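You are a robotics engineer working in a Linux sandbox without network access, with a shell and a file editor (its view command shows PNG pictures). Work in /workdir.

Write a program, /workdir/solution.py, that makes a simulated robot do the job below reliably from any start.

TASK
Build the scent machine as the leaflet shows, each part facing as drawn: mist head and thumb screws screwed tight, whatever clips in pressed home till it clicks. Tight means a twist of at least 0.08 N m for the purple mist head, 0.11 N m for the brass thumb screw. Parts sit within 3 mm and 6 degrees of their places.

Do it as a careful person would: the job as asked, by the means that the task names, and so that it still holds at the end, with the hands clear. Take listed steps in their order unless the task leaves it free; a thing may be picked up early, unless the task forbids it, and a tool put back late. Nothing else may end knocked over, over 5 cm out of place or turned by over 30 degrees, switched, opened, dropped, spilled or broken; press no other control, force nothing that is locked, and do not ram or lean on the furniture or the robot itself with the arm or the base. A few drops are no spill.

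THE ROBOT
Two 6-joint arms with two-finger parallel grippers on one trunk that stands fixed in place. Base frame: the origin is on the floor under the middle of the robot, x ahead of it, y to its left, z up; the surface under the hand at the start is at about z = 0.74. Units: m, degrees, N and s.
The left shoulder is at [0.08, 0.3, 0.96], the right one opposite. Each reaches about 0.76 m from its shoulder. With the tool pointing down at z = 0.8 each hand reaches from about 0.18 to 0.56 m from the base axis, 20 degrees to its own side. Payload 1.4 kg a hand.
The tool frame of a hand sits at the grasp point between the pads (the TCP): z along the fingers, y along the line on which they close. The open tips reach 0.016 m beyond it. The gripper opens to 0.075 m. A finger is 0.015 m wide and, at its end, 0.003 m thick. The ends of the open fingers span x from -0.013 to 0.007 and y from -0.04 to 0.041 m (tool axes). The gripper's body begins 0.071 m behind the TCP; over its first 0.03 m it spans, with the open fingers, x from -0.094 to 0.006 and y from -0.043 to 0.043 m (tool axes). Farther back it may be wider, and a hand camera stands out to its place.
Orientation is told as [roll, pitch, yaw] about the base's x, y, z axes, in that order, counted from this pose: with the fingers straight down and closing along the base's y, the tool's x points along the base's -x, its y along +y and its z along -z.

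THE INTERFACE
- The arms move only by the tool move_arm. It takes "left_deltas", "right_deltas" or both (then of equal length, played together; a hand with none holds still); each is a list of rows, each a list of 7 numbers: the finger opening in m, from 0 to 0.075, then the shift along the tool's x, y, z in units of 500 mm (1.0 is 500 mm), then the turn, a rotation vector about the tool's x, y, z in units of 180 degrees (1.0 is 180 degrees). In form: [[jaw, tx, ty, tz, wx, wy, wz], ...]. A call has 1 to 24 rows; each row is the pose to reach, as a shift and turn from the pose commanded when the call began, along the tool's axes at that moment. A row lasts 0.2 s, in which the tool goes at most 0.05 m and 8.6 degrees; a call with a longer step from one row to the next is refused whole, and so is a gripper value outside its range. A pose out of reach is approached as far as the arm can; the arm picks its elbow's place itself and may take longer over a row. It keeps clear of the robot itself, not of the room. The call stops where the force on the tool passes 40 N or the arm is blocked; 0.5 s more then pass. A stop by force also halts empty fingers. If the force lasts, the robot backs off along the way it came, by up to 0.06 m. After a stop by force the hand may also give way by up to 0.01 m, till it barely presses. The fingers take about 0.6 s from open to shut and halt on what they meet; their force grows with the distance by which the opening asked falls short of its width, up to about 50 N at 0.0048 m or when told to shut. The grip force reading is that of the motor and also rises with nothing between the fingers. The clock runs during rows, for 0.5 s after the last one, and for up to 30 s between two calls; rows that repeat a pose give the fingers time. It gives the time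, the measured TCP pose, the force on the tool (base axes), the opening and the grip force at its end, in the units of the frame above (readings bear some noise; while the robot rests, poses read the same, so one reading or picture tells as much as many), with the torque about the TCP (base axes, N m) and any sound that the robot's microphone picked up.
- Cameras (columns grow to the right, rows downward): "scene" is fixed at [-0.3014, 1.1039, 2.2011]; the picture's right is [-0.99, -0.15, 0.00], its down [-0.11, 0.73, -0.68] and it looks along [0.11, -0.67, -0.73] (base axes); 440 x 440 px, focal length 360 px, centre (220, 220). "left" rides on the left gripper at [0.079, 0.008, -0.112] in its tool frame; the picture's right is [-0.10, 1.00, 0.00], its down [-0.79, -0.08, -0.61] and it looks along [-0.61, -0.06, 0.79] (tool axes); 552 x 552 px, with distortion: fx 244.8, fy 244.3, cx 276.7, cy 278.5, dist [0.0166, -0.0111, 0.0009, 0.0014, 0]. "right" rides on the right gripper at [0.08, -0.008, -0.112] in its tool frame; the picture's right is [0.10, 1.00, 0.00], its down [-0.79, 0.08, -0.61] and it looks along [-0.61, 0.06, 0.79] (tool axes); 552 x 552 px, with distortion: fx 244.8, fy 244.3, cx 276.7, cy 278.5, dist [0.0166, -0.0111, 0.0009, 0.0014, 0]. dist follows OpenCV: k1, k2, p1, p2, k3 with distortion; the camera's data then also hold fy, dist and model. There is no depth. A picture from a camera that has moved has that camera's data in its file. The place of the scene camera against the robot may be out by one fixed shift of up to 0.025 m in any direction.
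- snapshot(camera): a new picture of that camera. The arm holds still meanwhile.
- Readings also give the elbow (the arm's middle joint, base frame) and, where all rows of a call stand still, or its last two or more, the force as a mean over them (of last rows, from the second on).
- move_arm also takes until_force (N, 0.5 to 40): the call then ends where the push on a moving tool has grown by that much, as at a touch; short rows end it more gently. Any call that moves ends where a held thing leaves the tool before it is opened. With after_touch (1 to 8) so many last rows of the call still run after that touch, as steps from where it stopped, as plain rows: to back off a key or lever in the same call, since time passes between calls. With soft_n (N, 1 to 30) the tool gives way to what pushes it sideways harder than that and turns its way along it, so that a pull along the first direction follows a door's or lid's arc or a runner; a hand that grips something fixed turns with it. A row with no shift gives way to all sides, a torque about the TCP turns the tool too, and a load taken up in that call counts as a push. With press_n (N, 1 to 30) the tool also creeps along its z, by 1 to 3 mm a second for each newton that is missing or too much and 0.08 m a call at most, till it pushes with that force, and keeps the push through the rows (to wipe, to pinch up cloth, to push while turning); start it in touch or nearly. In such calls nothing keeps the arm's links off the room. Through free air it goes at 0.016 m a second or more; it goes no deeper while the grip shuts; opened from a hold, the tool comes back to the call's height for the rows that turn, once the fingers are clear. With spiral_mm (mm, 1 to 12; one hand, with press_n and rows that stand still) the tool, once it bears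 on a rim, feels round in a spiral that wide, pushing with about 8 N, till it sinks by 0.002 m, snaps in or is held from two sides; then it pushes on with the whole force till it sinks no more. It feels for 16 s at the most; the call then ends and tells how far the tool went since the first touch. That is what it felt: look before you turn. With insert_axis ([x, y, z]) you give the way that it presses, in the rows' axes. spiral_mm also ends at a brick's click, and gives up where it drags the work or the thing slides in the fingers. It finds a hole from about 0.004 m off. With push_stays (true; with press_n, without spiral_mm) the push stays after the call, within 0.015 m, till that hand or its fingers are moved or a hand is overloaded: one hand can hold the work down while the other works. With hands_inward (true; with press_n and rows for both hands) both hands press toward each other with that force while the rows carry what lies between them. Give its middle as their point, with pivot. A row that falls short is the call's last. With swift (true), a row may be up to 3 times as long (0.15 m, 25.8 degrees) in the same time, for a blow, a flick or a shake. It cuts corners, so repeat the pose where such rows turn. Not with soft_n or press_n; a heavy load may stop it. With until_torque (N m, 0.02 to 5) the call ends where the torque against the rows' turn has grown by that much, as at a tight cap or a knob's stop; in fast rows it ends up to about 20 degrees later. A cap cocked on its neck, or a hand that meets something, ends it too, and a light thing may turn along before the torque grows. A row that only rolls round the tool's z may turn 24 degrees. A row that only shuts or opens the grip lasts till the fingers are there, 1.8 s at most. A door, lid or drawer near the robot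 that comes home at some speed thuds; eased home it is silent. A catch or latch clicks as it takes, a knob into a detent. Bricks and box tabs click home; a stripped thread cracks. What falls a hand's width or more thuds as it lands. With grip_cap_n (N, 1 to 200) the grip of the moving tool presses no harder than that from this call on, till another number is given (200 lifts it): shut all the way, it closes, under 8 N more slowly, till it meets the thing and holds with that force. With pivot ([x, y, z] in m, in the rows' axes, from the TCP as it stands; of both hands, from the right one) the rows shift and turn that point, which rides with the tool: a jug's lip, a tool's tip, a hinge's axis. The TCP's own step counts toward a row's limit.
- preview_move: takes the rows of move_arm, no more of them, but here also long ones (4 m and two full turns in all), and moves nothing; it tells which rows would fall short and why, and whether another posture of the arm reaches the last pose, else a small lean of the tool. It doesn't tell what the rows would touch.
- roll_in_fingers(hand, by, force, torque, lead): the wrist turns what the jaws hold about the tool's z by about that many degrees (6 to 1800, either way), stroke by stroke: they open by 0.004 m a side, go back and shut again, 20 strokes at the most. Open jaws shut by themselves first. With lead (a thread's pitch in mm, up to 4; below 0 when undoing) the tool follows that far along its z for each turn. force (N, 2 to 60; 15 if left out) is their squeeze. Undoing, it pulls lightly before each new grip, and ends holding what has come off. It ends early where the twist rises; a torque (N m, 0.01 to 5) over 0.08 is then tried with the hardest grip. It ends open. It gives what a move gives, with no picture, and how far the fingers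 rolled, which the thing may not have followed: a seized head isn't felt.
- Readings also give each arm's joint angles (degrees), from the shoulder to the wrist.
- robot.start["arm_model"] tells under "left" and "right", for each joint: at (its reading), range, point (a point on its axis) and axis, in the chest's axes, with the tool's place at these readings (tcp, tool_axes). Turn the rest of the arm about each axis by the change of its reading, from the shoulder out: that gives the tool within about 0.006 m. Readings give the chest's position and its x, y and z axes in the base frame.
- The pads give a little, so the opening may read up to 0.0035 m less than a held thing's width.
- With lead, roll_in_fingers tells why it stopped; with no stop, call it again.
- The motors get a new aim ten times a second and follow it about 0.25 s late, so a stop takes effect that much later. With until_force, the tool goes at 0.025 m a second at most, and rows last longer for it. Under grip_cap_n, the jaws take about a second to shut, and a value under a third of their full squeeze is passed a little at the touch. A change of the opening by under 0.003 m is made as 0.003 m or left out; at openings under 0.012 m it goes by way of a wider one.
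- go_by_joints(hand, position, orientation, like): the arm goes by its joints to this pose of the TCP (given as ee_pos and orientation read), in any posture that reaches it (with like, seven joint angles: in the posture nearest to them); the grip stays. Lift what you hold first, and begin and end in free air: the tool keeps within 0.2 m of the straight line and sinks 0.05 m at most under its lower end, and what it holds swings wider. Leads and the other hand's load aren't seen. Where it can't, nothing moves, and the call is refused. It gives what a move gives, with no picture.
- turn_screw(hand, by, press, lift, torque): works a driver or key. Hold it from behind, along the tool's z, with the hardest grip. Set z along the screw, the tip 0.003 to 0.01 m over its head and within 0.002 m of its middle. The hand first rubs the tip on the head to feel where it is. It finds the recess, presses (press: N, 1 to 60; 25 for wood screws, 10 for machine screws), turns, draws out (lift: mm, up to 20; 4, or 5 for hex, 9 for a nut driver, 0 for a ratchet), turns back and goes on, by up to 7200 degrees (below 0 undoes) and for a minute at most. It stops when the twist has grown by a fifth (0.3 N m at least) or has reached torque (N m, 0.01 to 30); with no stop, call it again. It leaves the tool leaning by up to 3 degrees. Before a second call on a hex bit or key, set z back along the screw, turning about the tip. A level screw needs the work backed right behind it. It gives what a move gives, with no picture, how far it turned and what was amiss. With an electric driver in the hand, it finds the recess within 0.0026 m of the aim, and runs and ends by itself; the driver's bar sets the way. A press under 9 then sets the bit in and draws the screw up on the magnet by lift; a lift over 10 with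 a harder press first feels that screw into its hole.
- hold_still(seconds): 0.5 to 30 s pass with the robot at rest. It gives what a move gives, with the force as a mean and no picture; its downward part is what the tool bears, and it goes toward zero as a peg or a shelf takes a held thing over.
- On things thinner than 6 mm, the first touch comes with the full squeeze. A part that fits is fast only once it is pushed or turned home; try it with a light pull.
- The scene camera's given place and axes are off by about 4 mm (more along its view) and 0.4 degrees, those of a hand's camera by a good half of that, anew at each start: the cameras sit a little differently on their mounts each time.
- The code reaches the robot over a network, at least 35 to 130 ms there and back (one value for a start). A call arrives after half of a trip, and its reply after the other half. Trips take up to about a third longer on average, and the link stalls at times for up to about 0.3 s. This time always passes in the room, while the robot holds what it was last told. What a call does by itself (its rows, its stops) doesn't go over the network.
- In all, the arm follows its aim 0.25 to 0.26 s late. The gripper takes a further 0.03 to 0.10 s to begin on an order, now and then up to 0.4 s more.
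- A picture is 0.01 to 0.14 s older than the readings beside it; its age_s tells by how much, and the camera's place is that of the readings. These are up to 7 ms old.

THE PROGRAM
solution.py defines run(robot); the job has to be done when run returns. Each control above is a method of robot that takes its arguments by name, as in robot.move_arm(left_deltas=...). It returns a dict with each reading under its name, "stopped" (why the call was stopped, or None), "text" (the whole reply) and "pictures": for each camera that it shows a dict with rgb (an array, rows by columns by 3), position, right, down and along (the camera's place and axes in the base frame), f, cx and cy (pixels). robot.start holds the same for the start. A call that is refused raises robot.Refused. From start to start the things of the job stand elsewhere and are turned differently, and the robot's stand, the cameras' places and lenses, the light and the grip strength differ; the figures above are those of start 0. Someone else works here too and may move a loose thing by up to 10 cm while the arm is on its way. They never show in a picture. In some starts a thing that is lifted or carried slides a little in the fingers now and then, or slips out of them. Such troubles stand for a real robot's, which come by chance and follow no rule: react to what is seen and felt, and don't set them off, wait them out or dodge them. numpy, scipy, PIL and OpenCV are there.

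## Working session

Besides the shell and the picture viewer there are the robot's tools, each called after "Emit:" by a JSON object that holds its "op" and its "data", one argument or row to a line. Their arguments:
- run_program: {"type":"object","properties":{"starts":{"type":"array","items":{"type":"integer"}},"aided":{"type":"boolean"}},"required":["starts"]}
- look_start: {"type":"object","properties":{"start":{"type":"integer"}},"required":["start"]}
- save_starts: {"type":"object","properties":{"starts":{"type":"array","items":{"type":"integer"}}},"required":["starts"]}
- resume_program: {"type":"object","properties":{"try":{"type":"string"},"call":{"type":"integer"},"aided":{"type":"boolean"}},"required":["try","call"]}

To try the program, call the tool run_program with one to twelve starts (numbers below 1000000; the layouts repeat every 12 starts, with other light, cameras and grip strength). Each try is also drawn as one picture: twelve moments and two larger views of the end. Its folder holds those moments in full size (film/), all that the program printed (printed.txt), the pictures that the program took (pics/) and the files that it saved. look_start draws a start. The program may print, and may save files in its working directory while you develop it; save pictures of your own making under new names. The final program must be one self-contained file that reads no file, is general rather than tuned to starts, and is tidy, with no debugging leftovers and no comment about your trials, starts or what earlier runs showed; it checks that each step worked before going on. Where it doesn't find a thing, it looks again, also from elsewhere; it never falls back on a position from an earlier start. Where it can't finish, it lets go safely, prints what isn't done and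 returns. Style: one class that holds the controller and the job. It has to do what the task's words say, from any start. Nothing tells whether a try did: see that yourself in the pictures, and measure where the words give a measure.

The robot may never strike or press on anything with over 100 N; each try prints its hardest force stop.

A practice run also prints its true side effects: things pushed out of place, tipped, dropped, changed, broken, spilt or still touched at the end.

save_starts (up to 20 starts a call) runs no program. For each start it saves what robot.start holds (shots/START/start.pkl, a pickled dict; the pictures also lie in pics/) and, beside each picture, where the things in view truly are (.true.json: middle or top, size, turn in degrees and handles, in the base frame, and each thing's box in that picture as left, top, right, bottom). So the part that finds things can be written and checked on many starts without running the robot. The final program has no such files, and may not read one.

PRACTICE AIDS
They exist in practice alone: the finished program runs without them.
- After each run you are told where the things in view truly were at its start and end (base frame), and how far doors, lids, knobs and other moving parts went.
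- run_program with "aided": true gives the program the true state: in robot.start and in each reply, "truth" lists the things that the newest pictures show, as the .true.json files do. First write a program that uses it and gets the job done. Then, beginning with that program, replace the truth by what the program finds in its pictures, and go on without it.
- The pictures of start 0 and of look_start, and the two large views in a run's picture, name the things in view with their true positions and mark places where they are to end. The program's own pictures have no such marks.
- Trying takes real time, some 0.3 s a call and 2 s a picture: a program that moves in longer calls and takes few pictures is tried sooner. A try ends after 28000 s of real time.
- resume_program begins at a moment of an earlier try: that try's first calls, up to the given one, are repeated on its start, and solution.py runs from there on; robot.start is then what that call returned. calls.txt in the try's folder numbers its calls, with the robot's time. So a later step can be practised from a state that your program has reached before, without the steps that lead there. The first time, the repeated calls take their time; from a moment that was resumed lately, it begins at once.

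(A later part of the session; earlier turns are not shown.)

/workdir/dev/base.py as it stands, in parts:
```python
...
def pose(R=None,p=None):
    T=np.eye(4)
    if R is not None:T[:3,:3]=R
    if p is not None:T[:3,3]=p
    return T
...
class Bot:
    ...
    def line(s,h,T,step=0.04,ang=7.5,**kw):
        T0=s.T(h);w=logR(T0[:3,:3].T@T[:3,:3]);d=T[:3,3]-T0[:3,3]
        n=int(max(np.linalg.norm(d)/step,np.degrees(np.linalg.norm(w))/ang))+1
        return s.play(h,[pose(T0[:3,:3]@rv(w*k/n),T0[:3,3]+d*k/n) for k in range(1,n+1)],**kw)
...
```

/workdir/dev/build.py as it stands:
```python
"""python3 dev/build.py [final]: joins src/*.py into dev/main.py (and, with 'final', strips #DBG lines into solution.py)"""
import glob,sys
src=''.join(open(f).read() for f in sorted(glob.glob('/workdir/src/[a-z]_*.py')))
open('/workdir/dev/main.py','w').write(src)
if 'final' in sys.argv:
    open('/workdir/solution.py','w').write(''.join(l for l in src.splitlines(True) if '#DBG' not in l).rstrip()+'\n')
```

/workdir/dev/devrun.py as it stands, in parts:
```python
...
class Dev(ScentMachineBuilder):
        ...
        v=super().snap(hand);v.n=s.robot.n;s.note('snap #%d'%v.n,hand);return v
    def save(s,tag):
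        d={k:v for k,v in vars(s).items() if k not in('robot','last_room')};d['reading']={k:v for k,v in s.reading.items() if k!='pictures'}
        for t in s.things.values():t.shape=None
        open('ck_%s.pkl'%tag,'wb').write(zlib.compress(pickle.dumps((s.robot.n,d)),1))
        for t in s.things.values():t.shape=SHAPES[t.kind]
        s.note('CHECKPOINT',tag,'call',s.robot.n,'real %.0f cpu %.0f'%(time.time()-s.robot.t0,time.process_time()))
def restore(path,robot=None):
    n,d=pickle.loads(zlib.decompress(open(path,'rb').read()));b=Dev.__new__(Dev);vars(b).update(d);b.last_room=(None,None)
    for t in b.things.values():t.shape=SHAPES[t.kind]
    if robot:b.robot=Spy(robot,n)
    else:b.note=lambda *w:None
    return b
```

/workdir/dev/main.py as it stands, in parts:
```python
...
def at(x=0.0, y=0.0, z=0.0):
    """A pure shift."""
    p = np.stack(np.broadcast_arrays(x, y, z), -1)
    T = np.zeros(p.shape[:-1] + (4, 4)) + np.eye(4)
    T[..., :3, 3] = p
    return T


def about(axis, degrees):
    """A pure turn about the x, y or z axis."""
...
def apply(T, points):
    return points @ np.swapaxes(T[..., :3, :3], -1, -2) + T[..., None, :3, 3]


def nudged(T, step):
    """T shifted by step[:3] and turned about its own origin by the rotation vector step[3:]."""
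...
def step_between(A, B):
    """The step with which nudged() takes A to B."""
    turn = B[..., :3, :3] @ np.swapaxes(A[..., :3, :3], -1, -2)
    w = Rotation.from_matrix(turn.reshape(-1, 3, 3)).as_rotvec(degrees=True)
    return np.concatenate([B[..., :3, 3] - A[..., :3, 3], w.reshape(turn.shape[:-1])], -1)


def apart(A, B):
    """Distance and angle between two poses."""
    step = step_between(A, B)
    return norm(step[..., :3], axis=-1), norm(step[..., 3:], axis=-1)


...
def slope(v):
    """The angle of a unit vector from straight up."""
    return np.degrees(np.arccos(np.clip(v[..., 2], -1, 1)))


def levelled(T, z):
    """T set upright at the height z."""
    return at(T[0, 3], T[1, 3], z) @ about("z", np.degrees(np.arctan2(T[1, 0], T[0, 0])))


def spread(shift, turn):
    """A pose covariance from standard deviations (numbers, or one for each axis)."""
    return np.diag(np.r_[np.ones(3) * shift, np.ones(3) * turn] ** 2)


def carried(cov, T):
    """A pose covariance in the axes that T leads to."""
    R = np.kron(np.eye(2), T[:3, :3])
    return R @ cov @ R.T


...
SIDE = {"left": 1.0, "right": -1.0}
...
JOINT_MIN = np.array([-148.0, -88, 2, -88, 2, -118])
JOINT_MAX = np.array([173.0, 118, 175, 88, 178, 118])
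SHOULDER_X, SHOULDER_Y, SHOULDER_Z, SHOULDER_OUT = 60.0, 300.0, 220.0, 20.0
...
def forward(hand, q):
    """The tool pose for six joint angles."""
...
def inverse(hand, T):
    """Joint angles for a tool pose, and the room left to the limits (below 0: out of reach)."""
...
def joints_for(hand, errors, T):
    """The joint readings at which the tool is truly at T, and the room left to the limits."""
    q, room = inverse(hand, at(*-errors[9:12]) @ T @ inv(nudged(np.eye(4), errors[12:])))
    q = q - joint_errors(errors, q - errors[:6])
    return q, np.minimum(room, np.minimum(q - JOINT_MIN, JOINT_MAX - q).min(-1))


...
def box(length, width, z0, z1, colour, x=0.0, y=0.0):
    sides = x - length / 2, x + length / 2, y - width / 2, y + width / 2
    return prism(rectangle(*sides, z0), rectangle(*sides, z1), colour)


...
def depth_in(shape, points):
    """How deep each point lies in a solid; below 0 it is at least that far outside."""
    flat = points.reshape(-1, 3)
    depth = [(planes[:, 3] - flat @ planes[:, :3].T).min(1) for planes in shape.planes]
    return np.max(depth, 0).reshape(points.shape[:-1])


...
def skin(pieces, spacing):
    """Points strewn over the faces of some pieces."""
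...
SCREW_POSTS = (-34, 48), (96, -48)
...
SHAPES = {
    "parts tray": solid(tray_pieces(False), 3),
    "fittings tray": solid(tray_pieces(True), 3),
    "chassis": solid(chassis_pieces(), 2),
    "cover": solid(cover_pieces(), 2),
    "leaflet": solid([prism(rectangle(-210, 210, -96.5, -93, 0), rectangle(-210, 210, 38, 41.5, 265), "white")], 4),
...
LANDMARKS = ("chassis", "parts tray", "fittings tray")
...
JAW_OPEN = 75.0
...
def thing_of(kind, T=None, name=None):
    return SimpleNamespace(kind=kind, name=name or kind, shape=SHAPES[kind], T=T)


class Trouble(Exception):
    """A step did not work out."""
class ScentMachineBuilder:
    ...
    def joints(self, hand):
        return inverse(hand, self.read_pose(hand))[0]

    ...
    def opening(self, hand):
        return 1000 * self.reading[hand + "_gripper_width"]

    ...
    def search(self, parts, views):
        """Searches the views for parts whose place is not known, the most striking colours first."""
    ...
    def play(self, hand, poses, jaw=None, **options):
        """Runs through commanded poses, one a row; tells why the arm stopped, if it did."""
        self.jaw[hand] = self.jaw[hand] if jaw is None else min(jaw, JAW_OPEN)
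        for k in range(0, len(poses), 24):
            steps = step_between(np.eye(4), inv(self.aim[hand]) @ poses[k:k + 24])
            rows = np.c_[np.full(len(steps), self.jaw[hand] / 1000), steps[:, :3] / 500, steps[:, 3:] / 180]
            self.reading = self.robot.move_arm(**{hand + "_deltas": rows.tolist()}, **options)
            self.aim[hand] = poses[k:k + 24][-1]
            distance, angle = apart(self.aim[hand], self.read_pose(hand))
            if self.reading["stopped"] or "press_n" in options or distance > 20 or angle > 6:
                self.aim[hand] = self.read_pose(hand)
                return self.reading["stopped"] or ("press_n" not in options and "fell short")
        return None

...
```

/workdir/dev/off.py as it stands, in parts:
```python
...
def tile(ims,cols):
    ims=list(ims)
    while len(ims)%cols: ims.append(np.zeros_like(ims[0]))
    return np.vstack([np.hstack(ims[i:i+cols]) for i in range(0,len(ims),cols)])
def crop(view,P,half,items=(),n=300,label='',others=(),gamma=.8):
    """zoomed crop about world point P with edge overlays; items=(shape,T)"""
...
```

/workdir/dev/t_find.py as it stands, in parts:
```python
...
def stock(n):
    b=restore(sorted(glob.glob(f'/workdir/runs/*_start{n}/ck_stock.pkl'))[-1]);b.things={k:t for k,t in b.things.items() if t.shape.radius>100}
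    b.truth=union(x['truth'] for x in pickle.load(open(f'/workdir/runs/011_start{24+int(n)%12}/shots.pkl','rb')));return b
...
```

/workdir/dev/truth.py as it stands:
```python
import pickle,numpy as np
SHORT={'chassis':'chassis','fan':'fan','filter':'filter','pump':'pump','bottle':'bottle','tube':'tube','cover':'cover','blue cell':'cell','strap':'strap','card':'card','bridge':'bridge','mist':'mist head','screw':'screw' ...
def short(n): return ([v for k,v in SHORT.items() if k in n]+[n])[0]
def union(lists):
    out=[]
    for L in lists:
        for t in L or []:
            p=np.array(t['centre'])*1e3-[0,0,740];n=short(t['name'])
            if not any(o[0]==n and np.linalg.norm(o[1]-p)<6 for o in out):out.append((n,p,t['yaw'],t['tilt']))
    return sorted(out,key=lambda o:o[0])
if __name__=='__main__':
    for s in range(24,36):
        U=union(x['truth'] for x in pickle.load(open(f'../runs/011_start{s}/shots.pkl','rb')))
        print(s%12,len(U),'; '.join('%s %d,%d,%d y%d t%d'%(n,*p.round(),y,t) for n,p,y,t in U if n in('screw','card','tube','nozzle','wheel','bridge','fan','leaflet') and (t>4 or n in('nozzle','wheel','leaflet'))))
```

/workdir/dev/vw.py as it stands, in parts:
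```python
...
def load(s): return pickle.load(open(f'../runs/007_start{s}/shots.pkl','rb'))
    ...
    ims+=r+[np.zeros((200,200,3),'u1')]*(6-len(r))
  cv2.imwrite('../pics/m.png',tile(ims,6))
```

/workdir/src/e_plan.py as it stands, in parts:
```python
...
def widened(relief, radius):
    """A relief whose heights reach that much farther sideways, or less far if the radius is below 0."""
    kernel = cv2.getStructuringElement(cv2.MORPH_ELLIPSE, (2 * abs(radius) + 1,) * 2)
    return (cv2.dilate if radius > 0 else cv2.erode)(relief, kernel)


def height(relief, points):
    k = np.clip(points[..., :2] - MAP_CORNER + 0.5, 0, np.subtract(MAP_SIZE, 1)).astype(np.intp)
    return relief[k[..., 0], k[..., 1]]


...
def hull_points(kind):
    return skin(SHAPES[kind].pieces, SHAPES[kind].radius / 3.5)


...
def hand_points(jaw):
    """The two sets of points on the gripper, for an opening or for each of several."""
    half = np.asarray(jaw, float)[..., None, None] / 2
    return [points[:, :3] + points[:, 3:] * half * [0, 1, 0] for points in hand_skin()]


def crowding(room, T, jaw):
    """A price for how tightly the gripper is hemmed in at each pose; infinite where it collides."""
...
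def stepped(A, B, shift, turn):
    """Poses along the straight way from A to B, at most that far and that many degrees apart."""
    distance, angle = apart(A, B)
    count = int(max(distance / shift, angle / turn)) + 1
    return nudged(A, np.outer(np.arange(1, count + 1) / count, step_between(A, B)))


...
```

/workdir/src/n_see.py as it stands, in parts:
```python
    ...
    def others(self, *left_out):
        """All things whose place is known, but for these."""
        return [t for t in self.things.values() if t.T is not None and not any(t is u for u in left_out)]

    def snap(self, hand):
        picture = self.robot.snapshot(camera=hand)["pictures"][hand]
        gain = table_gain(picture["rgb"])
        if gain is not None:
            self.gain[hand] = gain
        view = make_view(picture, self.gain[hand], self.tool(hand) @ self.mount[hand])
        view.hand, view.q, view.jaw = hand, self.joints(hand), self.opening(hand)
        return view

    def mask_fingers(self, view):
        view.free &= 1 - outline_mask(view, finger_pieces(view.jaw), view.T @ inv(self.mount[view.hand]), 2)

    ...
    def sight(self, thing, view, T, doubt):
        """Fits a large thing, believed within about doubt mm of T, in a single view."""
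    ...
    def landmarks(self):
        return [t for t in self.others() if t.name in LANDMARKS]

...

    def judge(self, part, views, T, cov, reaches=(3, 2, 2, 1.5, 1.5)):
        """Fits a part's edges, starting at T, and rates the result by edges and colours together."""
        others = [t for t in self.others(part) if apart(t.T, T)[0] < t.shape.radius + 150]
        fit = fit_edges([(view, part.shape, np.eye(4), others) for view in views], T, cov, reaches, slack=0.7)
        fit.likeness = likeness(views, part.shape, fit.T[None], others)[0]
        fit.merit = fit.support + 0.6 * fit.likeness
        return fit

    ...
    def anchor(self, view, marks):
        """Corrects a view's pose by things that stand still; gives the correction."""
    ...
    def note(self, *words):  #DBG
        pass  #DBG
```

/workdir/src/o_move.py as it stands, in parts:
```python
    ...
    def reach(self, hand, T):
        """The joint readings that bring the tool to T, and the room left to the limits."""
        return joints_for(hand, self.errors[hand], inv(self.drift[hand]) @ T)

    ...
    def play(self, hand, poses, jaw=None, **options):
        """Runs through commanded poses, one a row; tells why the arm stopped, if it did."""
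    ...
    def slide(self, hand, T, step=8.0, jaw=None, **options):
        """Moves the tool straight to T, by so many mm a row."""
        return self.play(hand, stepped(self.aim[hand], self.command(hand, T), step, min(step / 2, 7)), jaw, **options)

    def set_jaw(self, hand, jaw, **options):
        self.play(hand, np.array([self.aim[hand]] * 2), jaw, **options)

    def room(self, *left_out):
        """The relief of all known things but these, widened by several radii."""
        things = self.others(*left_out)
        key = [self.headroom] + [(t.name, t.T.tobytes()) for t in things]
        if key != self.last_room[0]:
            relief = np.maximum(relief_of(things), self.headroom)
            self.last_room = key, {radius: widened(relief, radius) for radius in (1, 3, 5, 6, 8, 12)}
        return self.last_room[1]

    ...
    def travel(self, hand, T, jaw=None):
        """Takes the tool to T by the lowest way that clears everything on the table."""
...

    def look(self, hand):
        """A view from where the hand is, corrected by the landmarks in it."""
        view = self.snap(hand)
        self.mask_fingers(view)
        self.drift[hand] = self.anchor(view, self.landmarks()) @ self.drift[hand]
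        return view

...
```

View /workdir/pics/leaf.png

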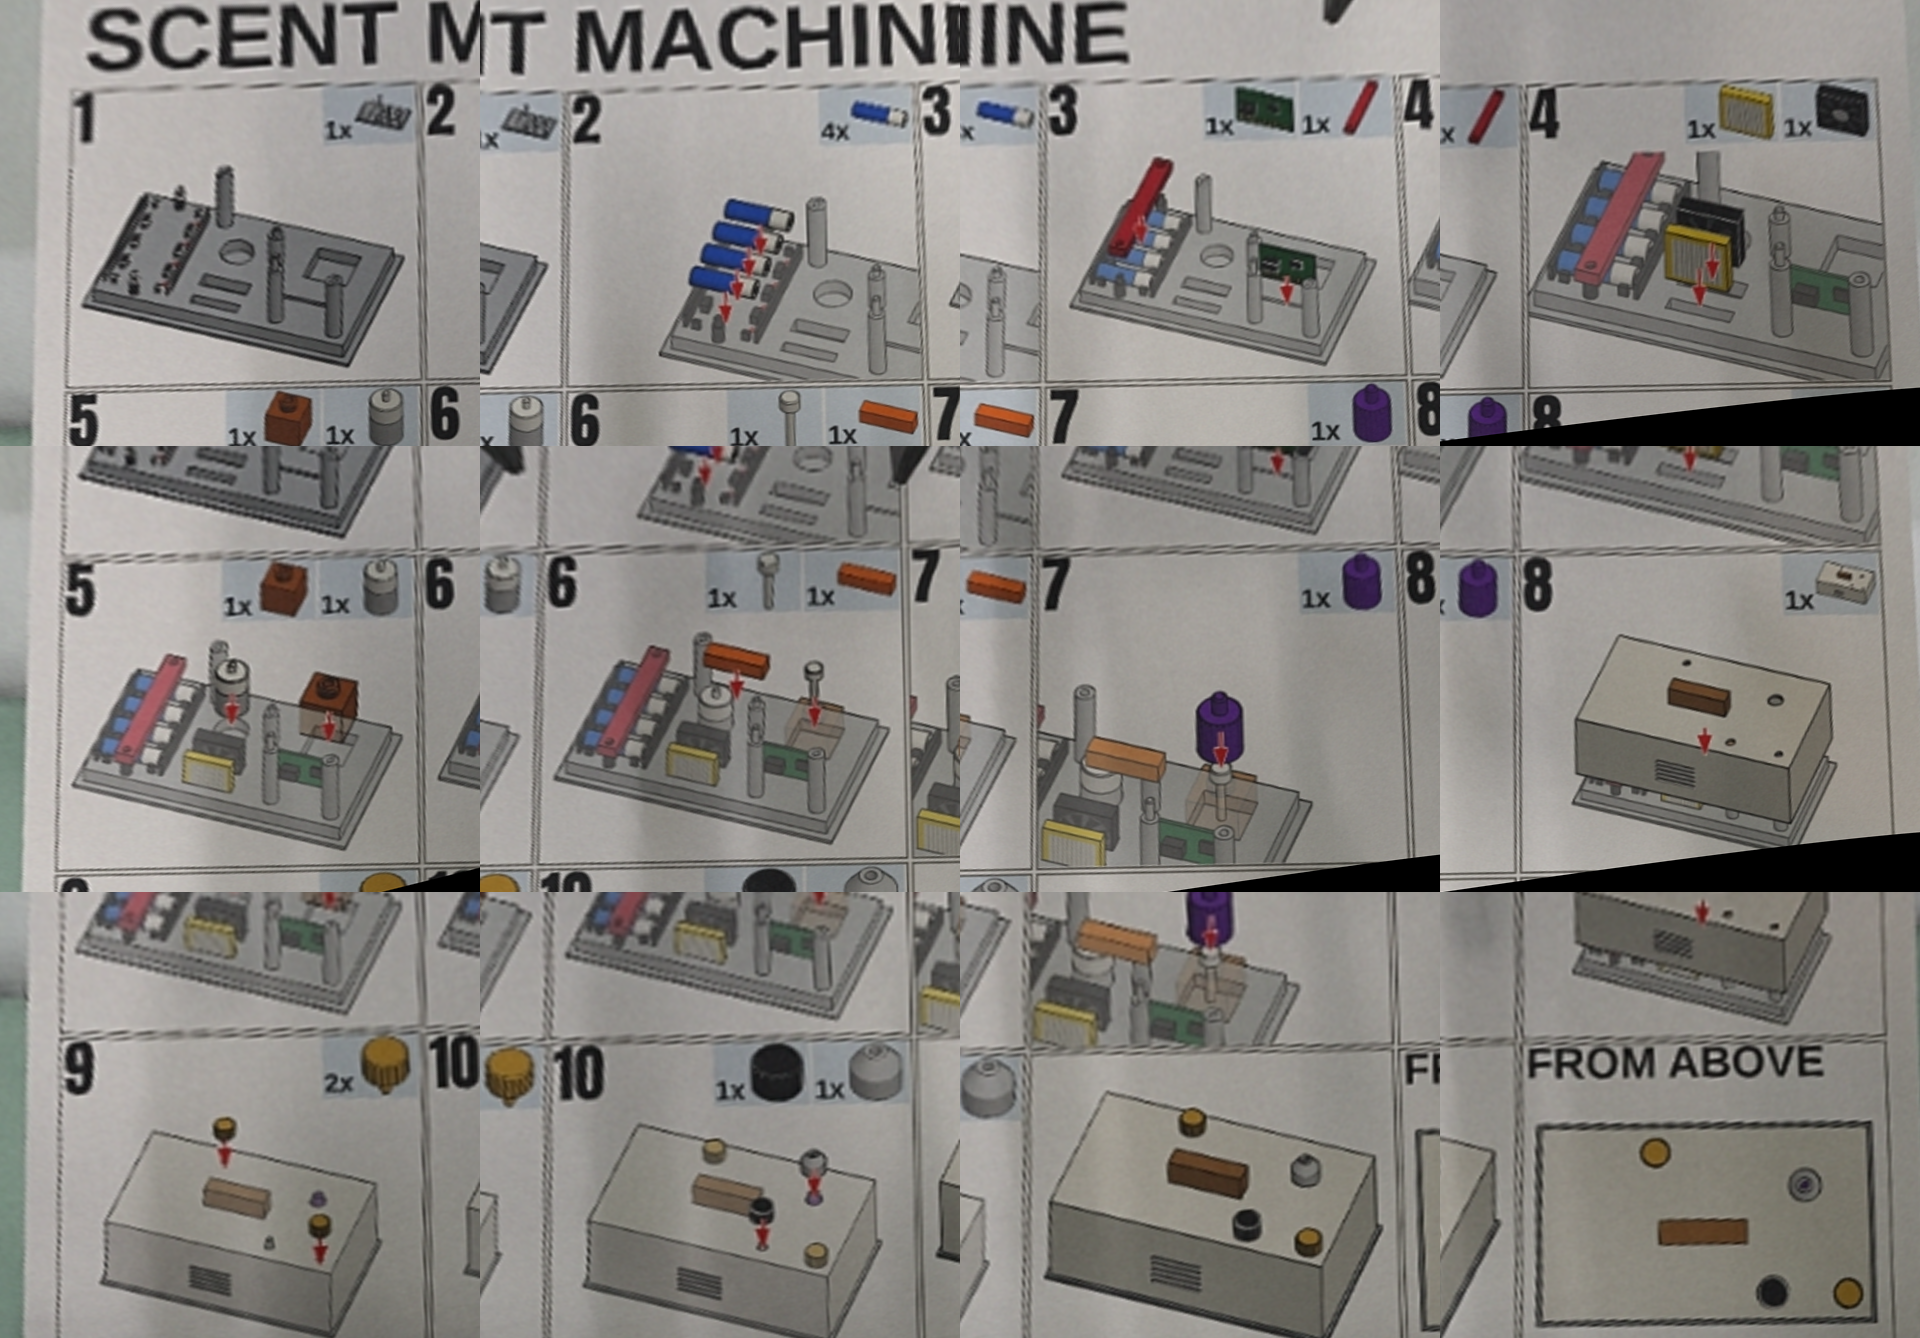

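```bash
cd /workdir/dev; cat > maps.py <<'E'
from devrun import *
from truth import union
from off import tile
ims=[]
COL={'cell':(255,80,0),'strap':(0,0,255),'card':(0,140,0),'filter':(0,220,220),'fan':(0,0,0),'bottle':(20,70,140),'pump':(130,130,130),'tube':(255,0,255),'bridge':(0,130,255),'mist head':(200,0,130),'screw':(0,170,200),'wheel':(0,0,0),'nozzle':(255,200,0)}
k=.36
def px(p):return np.c_[(700-p[:,1])*k,(900-p[:,0])*k].astype('i4')
for s in range(24,36):
    U=union(x['truth'] for x in pickle.load(open(f'../runs/011_start{s}/shots.pkl','rb')))
    im=np.full((int(660*k),int(1400*k),3),255,'u1')
    for y in(300,-300):
        for r in(490,610):cv2.circle(im,tuple(px(np.array([[60,y]]))[0]),int(r*k),(220,220,220),1)
    for n,p,y,t in U:
        if n not in SHAPES:continue
        T=at(*p)@about('z',y)
        if n in COL:
            if n in('cell','strap','bridge'):
                L={'cell':25,'strap':60,'bridge':25}[n];a=px(apply(T,np.array([[-L,0,0],[L,0,0]])));cv2.line(im,tuple(a[0]),tuple(a[1]),COL[n],4)
            else:cv2.circle(im,tuple(px(p[None])[0]),5,COL[n],-1 if t<5 else 2)
        else:
            c=SHAPES[n].pieces[0].corners.reshape(-1,3);cv2.polylines(im,[cv2.convexHull(px(apply(T,c)))],True,(90,90,90),1)
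            if n=='chassis':a=px(apply(T,np.array([[0,0,0],[100,0,0]])));cv2.arrowedLine(im,tuple(a[0]),tuple(a[1]),(0,0,0),1)
    cv2.putText(im,str(s%12),(3,14),0,.5,(0,0,0),1);cv2.line(im,(0,int(500*k)),(2000,int(500*k)),(200,255,200),1);im[-1]=0;im[:,-1]=0;ims.append(im)
cv2.imwrite('../pics/m.png',tile(ims,3))
E
OMP_NUM_THREADS=1 python3 maps.py
```

```text
(no output)
```

View /workdir/pics/m.png

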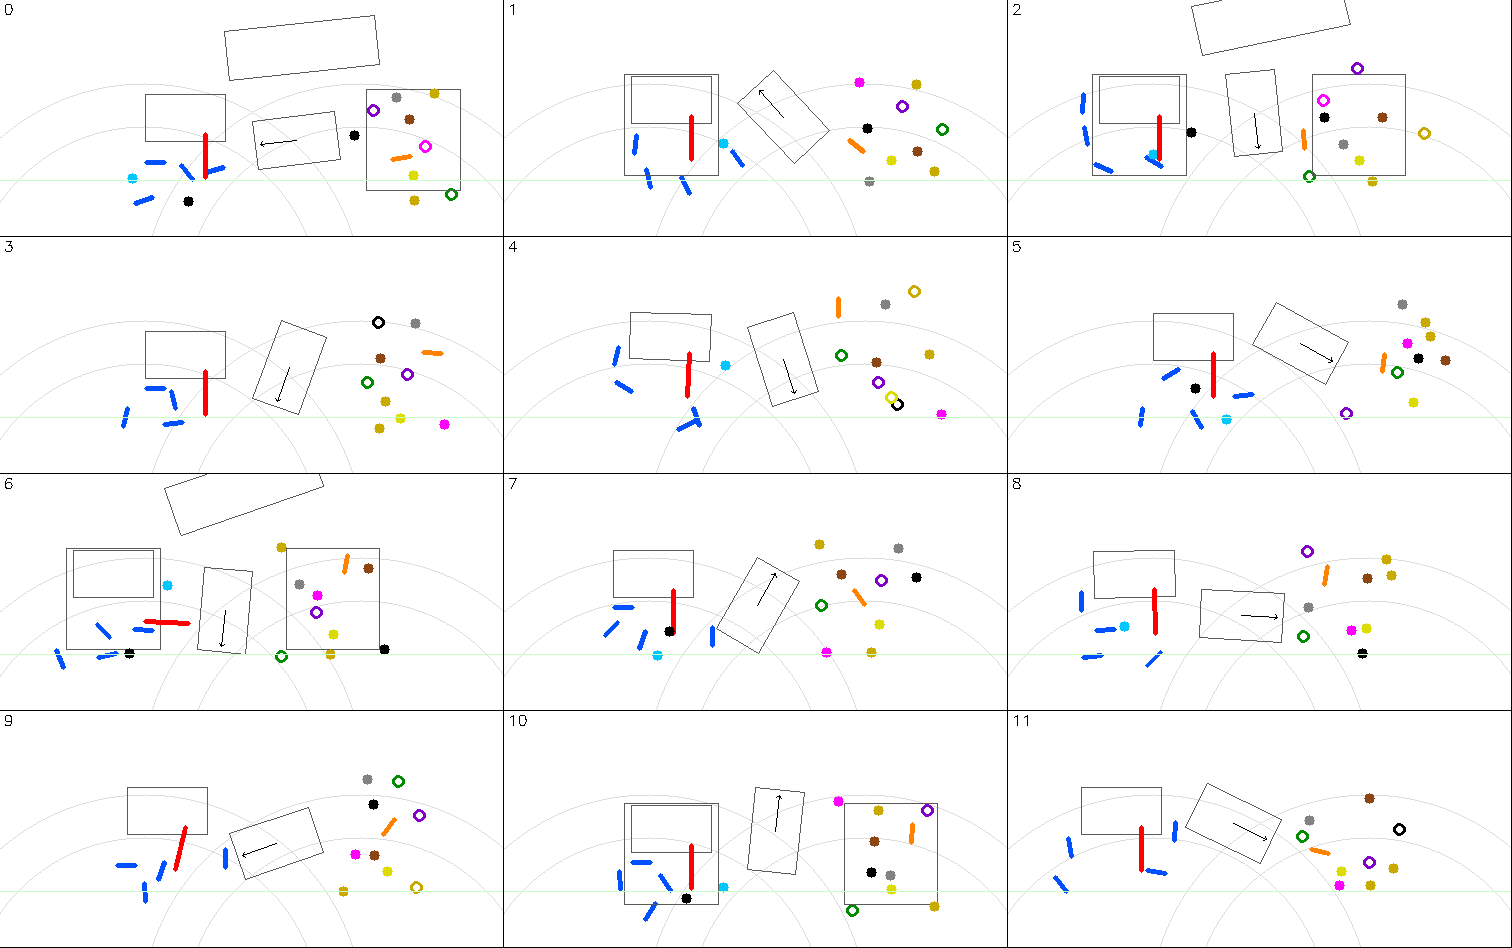

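```bash
cd /workdir
cat > src/f_grasp.py <<'E'
# ---------------------------------------------------------------- the leaflet, and ways to hold its parts


def step_of(kind, x, y, z, depth, push, drop=0.0, twist=0.0):
    """A part's place on the chassis. It goes in by depth and takes that push; it may be let go drop above."""
    return SimpleNamespace(kind=kind, place=at(x, y, z), depth=depth, push=push, drop=drop, twist=twist)


STEPS = [step_of("cell", -75, y, 24.2, 13, 20, drop=6) for y in (-38.25, 38.25, -12.75, 12.75)] + [
    step_of("card", 66, -20, 23.5, 13, 20),
    step_of("strap", -75, 0, 36.4, 8, 20),
    step_of("fan", -8, -22, 24.5, 13, 20),
    step_of("filter", -8, -46, 24.5, 13, 20),
    step_of("bottle", 68, 25, 27.5, 13, 20),
    step_of("pump", -12, 18, 29.5, 13, 20),
    step_of("tube", 68, 25, 35.5, 39, 10),
    step_of("bridge", 5, 18, 54, 8, 20),
    step_of("mist head", 68, 25, 65, 19, 10, twist=0.08),
    step_of("cover", 0, 0, 4, 16, 20),
    step_of("screw", *SCREW_POSTS[0], 79, 13, 8, twist=0.11),
    step_of("screw", *SCREW_POSTS[1], 79, 13, 8, twist=0.11),
    step_of("wheel", 45, -47, 88, 9, 20),
    step_of("nozzle", 68, 25, 90.5, 9, 20),
]
ROUND, HALF_TURN = about("z", np.arange(0, 360, 15)), about("z", [0, 180])
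EITHER_WAY = np.r_[HALF_TURN, HALF_TURN @ about("x", 180)]
# The turns that leave a part looking the same.
SYMMETRY = {kind: ROUND for kind in ("pump", "tube", "mist head", "screw", "wheel", "nozzle")} | {
    "cell": about("x", np.arange(0, 360, 15)), "strap": EITHER_WAY, "filter": EITHER_WAY, "fan": EITHER_WAY,
    "bottle": ROUND[::6], "bridge": HALF_TURN, "card": ROUND[:1], "cover": ROUND[:1], "chassis": ROUND[:1]}
# Where a part may be pinched: the closing axis, the width, the point between the pads, and a price.
PINCHES = {
    "cell": [("y", 14.5, (x, 0, 0), abs(x) / 30) for x in (-14, 0, 14)],
    "card": [("y", 2.4, (x, 0, 13), abs(x) / 20) for x in (0, -12)] + [("x", 50, (0, 0, z), 1) for z in (4, 13)],
    "strap": [("x", 16, (0, y, 1), abs(y) / 30) for y in (-25, 0, 25)] + [("z", 10, (0, 0, 0), 1)],
    "fan": [("y", 12, (0, 0, 13), 0), ("x", 40, (0, 0, 12), 0.2), ("x", 40, (0, 0, -12), 0.2)],
    "filter": [("y", 8, (0, 0, 13), 0), ("x", 40, (0, 0, 12), 0.2), ("x", 40, (0, 0, -12), 0.2)],
    "bottle": [("y", 36, (0, 0, 3), 0)],
    "pump": [("y", 27, (0, 0, 8), 0)],
    "tube": [("y", 14, (0, 0, 19.5), 0), ("y", 5.6, (0, 0, 0), 1)],
    "bridge": [("y", 14, (x, 0, 0), abs(x) / 30) for x in (-14, 0, 14)]
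              + [("z", 14, (x, 0, 0), 0.3) for x in (-16, 0, 16)] + [("x", 50, (0, 0, 0), 0.5)],
    "mist head": [("y", 30, (0, 0, 2), 0), ("y", 30, (0, 0, -13), 0.3)],
    "screw": [("y", 20, (0, 0, 7), 0), ("y", 4.8, (0, 0, -6), 1)],
    "wheel": [("y", 22, (0, 0, 1), 0)],
    "nozzle": [("y", 22, (0, 0, -3), 0)],
    "cover": [("y", 14.7, (-2, -5, 87), 0)],
    "chassis": [],
}
APPROACH = 28.0  # the last stretch to a part runs along the fingers
PAD = -1.5  # the middle of the pads in the tool's x


@lru_cache
def grasps_of(kind):
    """The ways to pinch a part: tool poses in the part's axes, with their widths and prices."""
    frames = [(at(*point) @ {"x": about("z", 90), "y": np.eye(4), "z": about("x", 90)}[axis], width, price)
              for axis, width, point, price in PINCHES[kind]]
    if kind == "chassis":
        frames = [(at(x, y, z) @ about("z", np.degrees(np.arctan2(y, x)) + skew), width, np.hypot(x, y) / 100)
                  for x, y, z, width in ((22, 18, 36, 12), (-34, 48, 60, 13), (45, -47, 58, 12))
                  for skew in range(0, 180, 30)]
    poses, widths, prices = [], [], []
    for frame, width, price in frames:
        for depth, extra in ((2, 0), (7, 0.1), (11, 0.4), (13, 1.2)):
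            T = (frame @ about("y", np.arange(0, 360, 15))[:, None] @ HALF_TURN @ at(-PAD, 0, -depth)).reshape(-1, 4, 4)
            near, far = hand_points(width + 3)
            T = T[depth_in(SHAPES[kind], apply(T, near[::2])).max(1) < -0.5]
            T = T[depth_in(SHAPES[kind], apply(T, far[far[:, 2] > -70][::2])).max(1) < -1.5]
            poses, widths, prices = poses + list(T), widths + [width] * len(T), prices + [price + extra] * len(T)
    return SimpleNamespace(poses=np.array(poses), widths=np.array(widths), prices=np.array(prices))


E
cat > src/q_handle.py <<'E'

    # ------------------------------------------------------------ planning a grasp

    def strain(self, hand, T):
        """A price for how awkward each tool pose is for the arm; infinite out of reach."""
        spare = np.minimum(*(joints_for(hand, self.errors[hand], at(z=lift) @ T)[1] for lift in (0, 45)))
        tilt = slope(-T[..., :3, 2])
        return np.where((spare > 3) & (tilt < 66), (tilt / 45) ** 2 + 0.12 * np.maximum(12 - spare, 0), np.inf)

    def offers(self, hand, part, poses, margins, prices=0.0, lean=0.0):
        """For each grasp on a part that is at one of these poses: the best price, pose and opening."""
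        grasps, room = grasps_of(part.kind), self.room(part)
        T = poses[:, None] @ grasps.poses
        cost = self.strain(hand, T) + np.reshape(prices, (-1, 1)) + lean * slope(-T[..., :3, 2]) / 45
        best = SimpleNamespace(cost=np.full(len(grasps.poses), np.inf), pose=np.zeros(len(grasps.poses), int),
                               jaw=np.zeros(len(grasps.poses)))
        for row in np.argsort(cost, 0):
            for margin, extra in margins:
                g = np.flatnonzero(cost[row, np.arange(len(row))] + extra < best.cost - 0.1)
                jaw = np.minimum(grasps.widths[g] + 2 * margin, JAW_OPEN)
                total = cost[row[g], g] + extra + crowding(room, T[row[g], g], jaw)
                free = np.isfinite(total)
                total[free] += crowding(room, T[row[g], g][free] @ at(z=-APPROACH), jaw[free])
                better = total < best.cost[g]
                g = g[better]
                best.cost[g], best.pose[g], best.jaw[g] = total[better], row[g], jaw[better]
        return best

    # ------------------------------------------------------------ picking up

    def steer(self, hand, T, step=6.0, **options):
        """Moves the tool straight to T, allowing for how far it trails its command just now."""
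        trail = np.clip(inverse(hand, self.aim[hand])[0] - self.joints(hand), -2, 2)
        goal = forward(hand, np.clip(self.reach(hand, T)[0] + trail, JOINT_MIN, JOINT_MAX))
        stopped = self.play(hand, stepped(self.aim[hand], goal, step, min(step / 2, 7)), **options)
        self.note("steer", step_between(self.tool(hand), T))  #DBG
        return stopped

    def settle(self, hand, T, tolerance, tries=3):
        """Nudges the tool till it is at T."""
        for _ in range(tries):
            distance, angle = apart(self.tool(hand), T)
            if distance < tolerance and angle < tolerance:
                break
            self.steer(hand, T, 3.0)

    def shut(self, hand, part, width, force=30):
        """Shuts the fingers on a part and notes how it then lies in them."""
        self.set_jaw(hand, 0, grip_cap_n=force)
        if not width - 4.5 < self.opening(hand) < width + 2.5:
            raise Trouble("the fingers shut to %.0f mm on the %s" % (self.opening(hand), part.kind))
        self.held[hand], part.width = part, width

    def see_held(self, hand, view, doubt=1.0):
        """Refines how the part lies in the fingers."""
        part, tool = self.held[hand], view.T @ inv(self.mount[hand])
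        cov = carried(spread(doubt * np.array([1.5, 0.5, 1.5]), doubt * np.array([1, 4, 1])), tool)
        fit = self.judge(part, [view], tool @ part.grip, cov, (4, 3, 2, 2, 1.5, 1.5), slack=0.3)
        self.note("held", part.name, fit.support, fit.likeness, fit.count, step_between(part.grip, inv(tool) @ fit.T))  #DBG
        self.picture(view, part, fit.T, "held")  #DBG
        part.T, part.grip = fit.T, inv(tool) @ fit.T
        return fit

    def pick(self, hand, part, grasp, width, jaw):
        self.travel(hand, part.T @ grasp @ at(z=-APPROACH), jaw)
        view = self.look(hand)
        fit = self.judge(part, [view], part.T, spread([1.5, 1.5, 0.7], [1, 1, 2]), (4, 3, 2, 1.5, 1.5), slack=0.1)
        self.note("before", part.name, fit.support, fit.likeness, step_between(part.T, fit.T))  #DBG
        self.picture(view, part, fit.T, "before")  #DBG
        part.T = fit.T
        self.steer(hand, part.T @ grasp @ at(z=-3))
        self.steer(hand, part.T @ grasp, 3.0)
        self.settle(hand, part.T @ grasp, 1.5, 2)
        off = step_between(np.eye(4), inv(part.T @ grasp) @ self.tool(hand))
        self.shut(hand, part, width)
        part.grip = inv(grasp @ nudged(np.eye(4), off * [1, 0, 1, 0, 1, 0]))
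        self.slide(hand, at(z=25) @ self.tool(hand), 5.0)
        self.see_held(hand, self.look(hand))

    def let_go(self, hand, jaw):
        part = self.held[hand]
        part.T, self.held[hand] = self.tool(hand) @ part.grip, None
        self.set_jaw(hand, jaw)
        self.slide(hand, self.tool(hand) @ at(z=-APPROACH), 6.0)

    def push(self, hand, force, **options):
        """Pushes straight down with that force."""
        axis = -self.tool(hand)[2, :3]
        return self.play(hand, np.array([self.aim[hand]] * options.pop("rows", 6)), press_n=force,
                         insert_axis=axis.tolist(), **options)

    # ------------------------------------------------------------ the chassis

    def stands(self):
        """Free places for the chassis, one for each way that it may face, priced by how far the arms must reach."""
        chassis = self.things["chassis"]
        x, y, yaw = np.mgrid[370:560:10, -200:201:10, -180:180:15].reshape(3, -1, 24).transpose(0, 2, 1)
        T = at(x, y) @ about("z", yaw)
        price = self.stand_price(T)
        room, rim = self.room(chassis), apply(at(z=0), skin([box(230, 135, 0, 0.1, None)], 14))
        near = widened(room[12][::4, ::4], 10).repeat(4, 0).repeat(4, 1)
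        for k in range(len(T)):
            points = apply(T[k], rim)
            free = (height(room[12], points).max(1) == 0) & (height(self.table, points).min(1) > 0)
            price[k] += np.where(free, height(near, points).max(1) / 60, np.inf)
        k = np.arange(len(T)), price.argmin(1)
        return T[k], price[k]

    def stand_price(self, T):
        price = 0.0
        for step in STEPS:
            hand = "left" if step.kind in ("cell", "strap", "cover", "wheel", "nozzle") else "right"
            far = norm((T @ step.place)[..., :2, 3] - [SHOULDER_X, SIDE[hand] * SHOULDER_Y], axis=-1)
            price += (1 + 20 * step.twist) * (np.maximum(far - 420, 0) / 90) ** 2
        return price

    def bring_chassis(self):
        """Moves the chassis to where both arms reach it well."""
        chassis = self.things["chassis"]
        grasps = grasps_of("chassis")
        for _ in range(3):
            stands, prices = self.stands()
            self.note("stand", self.stand_price(chassis.T), prices)  #DBG
            if self.stand_price(chassis.T) < prices.min() + 2:
                return
            plans = []
            for hand in SIDE:
                here = self.offers(hand, chassis, chassis.T[None], [(9, 0)])
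                there = self.offers(hand, chassis, stands, [(6, 0)], 2 * prices)
                total = grasps.prices + here.cost + there.cost
                g = total.argmin()
                plans.append((total[g], hand, g, stands[there.pose[g]]))
            cost, hand, g, stand = min(plans, key=lambda plan: plan[0])
            self.note("plan", cost, hand, g, step_between(np.eye(4), stand), step_between(np.eye(4), grasps.poses[g]))  #DBG
            self.pick(hand, chassis, grasps.poses[g], grasps.widths[g], grasps.widths[g] + 18)
            self.travel(hand, at(z=20) @ stand @ inv(chassis.grip))
            self.steer(hand, at(z=5) @ stand @ inv(chassis.grip))
            self.push(hand, 3)
            self.let_go(hand, grasps.widths[g] + 14)
            chassis.T = levelled(chassis.T, 0)
            view = self.look(hand, [t for t in self.landmarks() if t is not chassis])
            s = self.sight(chassis, view, chassis.T, 5)
            self.note("chassis", s.support, step_between(chassis.T, s.T))  #DBG
            chassis.T = levelled(s.T, 0)
            self.picture(view, chassis, s.T, "stand")  #DBG
E
python3 - <<'E'
import re
p='/workdir/src/n_see.py';s=open(p).read()
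s=s.replace('''def judge(self, part, views, T, cov, reaches=(3, 2, 2, 1.5, 1.5)):''','''def judge(self, part, views, T, cov, reaches=(3, 2, 2, 1.5, 1.5), slack=0.7):''').replace("T, cov, reaches, slack=0.7)\n        fit.likeness","T, cov, reaches, slack=slack)\n        fit.likeness")
s=s.replace('''        view.hand, view.q, view.jaw = hand, self.joints(hand), self.opening(hand)
''','''        view.hand, view.q, view.jaw = hand, self.joints(hand), self.opening(hand)
        for holder, part in self.held.items():
            if part:
                part.T = self.tool(holder) @ part.grip
''')
s=s.replace('''        pass  #DBG
''','''        pass  #DBG
    def picture(self, *words):  #DBG
        pass  #DBG
''')
s=s.replace('''return [t for t in self.others() if t.name in LANDMARKS]''','''return [t for t in self.others(*self.held.values()) if t.name in LANDMARKS]''')
open(p,'w').write(s)
p='/workdir/src/o_move.py';s=open(p).read()
s=s.replace("things = self.others(*left_out)\n","things = self.others(*left_out, *self.held.values())\n")
s=s.replace('''    def look(self, hand):''','''    def look(self, hand, marks=None):''').replace("self.anchor(view, self.landmarks()) @","self.anchor(view, self.landmarks() if marks is None else marks) @")
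open(p,'w').write(s)
p='/workdir/src/e_plan.py';s=open(p).read()
s=s.replace("SHAPES[kind].radius / 3.5)","min(SHAPES[kind].radius / 3.5, 14))")
open(p,'w').write(s)
p='/workdir/dev/devrun.py';s=open(p).read()
s=s.replace("    def save(s,tag):",'''    def picture(s,view,part,T,label):
        import off
        r=min(max(part.shape.radius*1.4,35),130);os.makedirs('c',exist_ok=True)
        cv2.imwrite('c/%04d_%s.png'%(view.n,label),off.crop(view,T[:3,3],r,[(part.shape,T)],300,'%d %s %s'%(view.n,label,part.name),s.others(part)))
    def true(s,*kinds):
        from truth import short
        L=[(short(t['name']),np.array(t['centre'])*1e3-[0,0,740],t['yaw'],t['tilt']) for t in s.robot.truth or []]
        C=[at(p[0],p[1],0)@about('z',y) for n,p,y,t in L if n=='chassis']
        for n,p,y,t in L:
            if n in kinds:
                if C and n!='chassis' and norm(p[:2]-C[0][:2,3])<135:s.note('TRUE(ch)',n,apply(inv(C[0]),p[None])[0],'yaw %.0f tilt %.1f'%((y-step_between(np.eye(4),C[0])[5]+180)%360-180,t))
                else:s.note('TRUE',n,p,'yaw %.0f tilt %.1f'%(y,t))
    def save(s,tag):''')
open(p,'w').write(s)
E
python3 dev/build.py; cd dev; cat > t_plan.py <<'E'
from devrun import *
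from t_find import *
for k in PINCHES:
    t=time.time();print(k,len(grasps_of(k).poses),'%.2f'%(time.time()-t),end='; ')
b=stock(36);P=pickle.load(open('parts36.pkl','rb'))
for n,T in P.items():b.things[n]=thing_of(n.rstrip('0123456789'),T,n)
print([n for n,T in P.items() if T is None])
b.headroom=0
t=time.time();S,p=b.stands();print(time.time()-t,b.stand_price(b.things['chassis'].T));print(np.c_[S[:,:2,3],np.arange(-180,180,15),p])
c=b.things['chassis']
for h in SIDE:
    t=time.time();o=b.offers(h,c,c.T[None],[(9,0)]);o2=b.offers(h,c,S,[(6,0)],2*p);print(h,time.time()-t,np.sort(o.cost)[:5],np.sort(o.cost+o2.cost)[:5])
E
python3 t_plan.py
```

```text
cell 576 0.14; card 399 0.20; strap 718 0.16; fan 576 0.09; filter 576 0.04; bottle 192 0.04; pump 192 0.04; tube 304 0.04; bridge 1344 0.05; mist head 384 0.05; screw 212 0.04; wheel 192 0.02; nozzle 192 0.04; cover 44 0.03; chassis 1419 4.48; []
0.5791361331939697 68.02187428699071
[[ 430.    -20.   -180.     14.94]
 [ 440.    -50.   -165.     18.24]
 [ 450.    -70.   -150.     21.24]
 [ 450.    -80.   -135.     20.6 ]
 [ 430.    -90.   -120.     14.57]
 [ 410.    -90.   -105.      9.85]
 [ 390.    -70.    -90.      5.68]
 [ 410.    -90.    -75.      9.32]
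 [ 430.    -90.    -60.     13.  ]
 [ 450.   -130.    -45.     22.92]
 [ 370.   -200.    -30.       inf]
 [ 370.   -200.    -15.       inf]
 [ 430.    -60.      0.     17.19]
 [ 440.    -60.     15.     23.42]
 [ 450.    -70.     30.     29.54]
 [ 450.    -90.     45.     31.94]
 [ 430.    -90.     60.     26.21]
 [ 410.    -90.     75.     21.53]
 [ 390.    -70.     90.     15.84]
 [ 410.    -90.    105.     23.22]
 [ 430.    -90.    120.     28.19]
 [ 450.   -130.    135.     41.71]
 [ 370.   -200.    150.       inf]
 [ 370.   -200.    165.       inf]]
left 0.40622496604919434 [0.44 0.44 0.44 0.44 0.44] [30.78 30.78 30.78 30.78 30.78]
right 0.37015795707702637 [0. 0. 0. 0. 0.] [11.36 11.36 11.36 11.36 11.36]
```

```bash
cd /workdir; cat > solution.py <<'E'
import sys;sys.path.insert(0,'/workdir/dev')
from devrun import *
def run(robot):
    b=restore('/workdir/runs/013_start36/ck_stock.pkl',robot)
    P=pickle.load(open('/workdir/dev/parts36.pkl','rb'))
    for n,T in P.items():b.things[n]=thing_of(n.rstrip('0123456789'),T,n)
    b.headroom=0;b.views=[]
    try:
        b.bring_chassis();b.true('chassis');b.note(step_between(np.eye(4),b.things['chassis'].T))
        b.save('chassis')
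    except Exception: b.note(traceback.format_exc())
E
cat > dev/lg.py <<'E'
"""lg.py [run glob] [from line] : prints the newest log and tiles its crops"""
import sys,glob,os,re,cv2,numpy as np
d=sorted(glob.glob('/workdir/runs/%s*'%(sys.argv[1] if len(sys.argv)>1 else '')))[-1];print(d)
L=[l.rstrip()[:260] for l in open(d+'/log.txt') if not l.startswith('  snap')]
pat=sys.argv[2] if len(sys.argv)>2 else '.'
for l in L:
    if re.search(pat,l):print(re.sub(r"'?(left|right)_deltas'?: ",'n',l).replace("'",'').replace('move_arm ','').replace('  ',' '))
F=sorted(glob.glob(d+'/c/*%s*.png'%(sys.argv[3] if len(sys.argv)>3 else '')))[-24:]
if F:
    ims=[cv2.imread(f) for f in F];c=min(len(ims),6 if len(ims)>8 else 4)
    while len(ims)%c:ims.append(ims[0]*0)
    cv2.imwrite('/workdir/pics/m.png',np.vstack([np.hstack(ims[i:i+c]) for i in range(0,len(ims),c)]))
E
```

```text
(no output)
```

Emit:
{"op": "resume_program", "data": {
  "try": "013_start36",
  "call": 93,
  "aided": true
}}

```text
start 36: the program ran to its end; ended at 217 s after 17 calls; force stops 0; side effects: none; picture: runs/014_start36/film.png
truly, at the start (base frame, m): scent machine chassis middle [0.51, -0.123, 0.784], turned 97.0 degrees; black fan middle [0.524, -0.286, 0.76], turned 25.0 degrees; yellow air filter middle [0.412, -0.449, 0.768], turned -90.0 degrees; air pump middle [0.628, -0.402, 0.771], turned -40.0 degrees; square oil bottle middle [0.567, -0.437, 0.769], turned 28.0 degrees; white suction tube middle [0.493, -0.483, 0.763], turned -118.0 degrees; white cover middle [0.572, 0.185, 0.794], turned -90.0 degrees; blue cell middle [0.343, 0.3, 0.747], turned -69.0 degrees; blue cell middle [0.42, 0.18, 0.753], turned 40.0 degrees; blue cell middle [0.448, 0.268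, 0.756], turned -90.0 degrees; blue cell middle [0.428, 0.103, 0.753], turned 107.0 degrees; red cell strap middle [0.467, 0.13, 0.751], turned 0.0 degrees; green circuit card middle [0.361, -0.555, 0.746], turned -76.0 degrees; orange air bridge middle [0.46, -0.416, 0.753], turned 100.0 degrees; purple mist head middle [0.593, -0.338, 0.761], turned -168.0 degrees; brass thumb screw middle [0.641, -0.508, 0.758], turned 83.0 degrees
truly, at the end (base frame, m): scent machine chassis middle [0.381, -0.083, 0.784], turned -87.0 degrees; white cover middle [0.572, 0.185, 0.794], turned -90.0 degrees; blue cell middle [0.42, 0.18, 0.753], turned 40.0 degrees; blue cell middle [0.448, 0.268, 0.756], turned -90.0 degrees; blue cell middle [0.428, 0.103, 0.753], turned 107.0 degrees; red cell strap middle [0.467, 0.13, 0.751], turned 0.0 degrees; silver nozzle middle [0.405, 0.333, 0.749], turned 165.0 degrees; machine parts board middle [0.503, 0.185, 0.745], turned -90.0 degrees; machine fittings board middle [0.512, -0.449, 0.763], turned -90.0 degrees; scent machine leaflet middle [0.794, -0.136, 0.873], turned -84.0 degrees
```

```bash
cd /workdir; python3 dev/lg.py
```

```text
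/workdir/runs/014_start36
 stand 68.02 [14.94 18.24 21.24 20.6 14.57 9.85 5.68 9.32 13.  22.92  inf  inf 17.19 23.42 29.54 31.94 26.21 21.53 15.84 23.22 28.19 41.71  inf  inf]
 plan 11.64 right 8 [390. -70.  0.  0.  0. -90.] [ 23.16  18.95  38.  -169.52 -60.51  -0. ]
#94 t188 l {n12} F[0.7, -0.4, 1.0] w74.9 g0
#95 t192 r {n16} F[1.8, 0.5, -0.4] w30.2 g0
 anchor right 0.73 2049.98 [-0.63 0.08 0.51 -0.13 0.22 0.27]
 before chassis 0.79 0.70 [ 0.03 0.07 -0.07 0.16 0.09 0.03]
#97 t195 r {n5} F[-2.3, -0.5, 1.4] w30.2 g0
 steer [-0.44 0.71 -1.53 0.26 0.07 0.03]
#98 t196 r {n2} F[2.8, 1.8, 1.4] w30.2 g0
 steer [ 0.82 1.46 2.26 0.19 -0.  0.13]
#99 t197 r {n1} F[-5.2, -1.9, -0.1] w30.2 g0
 steer [-1.73 0.32 -0.33 -0.24 0.11 0.33]
#100 t198 r {n1} F[-0.2, 0.0, -0.6] w30.2 g0
 steer [-1.8 -0.71 -0.46 -0.18 0.32 0.04]
#101 t199 r {n2, grip_cap_n: 30} F[4.0, 1.6, 1.3] w11.5 g32
#102 t201 r {n6} F[-0.8, -0.1, -5.2] w11.5 g31
 anchor right 0.54 167.58 [ 0.74 1.07 -0.16 0.05 -0.21 -0.03]
 held chassis 0.85 0.73 1218.59 [ 1.4  1.1  0.72 -0.12 1.74 -2.43]
#104 t206 r {n24} F[-5.6, -2.9, -4.6] w11.5 g32
#105 t211 r {n19} F[1.1, -0.9, -2.6] w11.5 g32
#106 t212 r {n3} F[-5.6, -5.6, -1.7] w11.5 g32
 steer [ 1.62 1.54 0.6  0.4 -0.58 -0.12]
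#107 t214 r {n6, press_n: 3, insert_axis: [0.03275628172518938, -0.01101676511295974, 0.9994026500335016]} F[-0.8, -1.3, -0.9] w11.5 g32
#108 t215 r {n2} F[-1.5, -1.4, -0.2] w25.7 g0
#109 t217 r {n5} F[-1.1, -0.7, -1.0] w25.7 g0
 anchor right 0.53 227.00 [-0.01 0.75 0.19 -0.02 -0.05 0.06]
 chassis 0.75 [-1.37 -1.57 0.56 0.17 0.25 3.29]
 stand 5.22 [14.94 18.24 21.24 20.6 14.57 9.85 5.68 9.32 13.  22.92  inf  inf 17.19 23.42 29.54 31.94 26.21 21.53 15.84 23.22 28.19 41.71  inf  inf]
 TRUE chassis [381. -83. 44.] yaw -87 tilt 0.0
 [386.25 -74.07  0.   0.   0.  -86.59]
 CHECKPOINT chassis call 110 real 24 cpu 9
```

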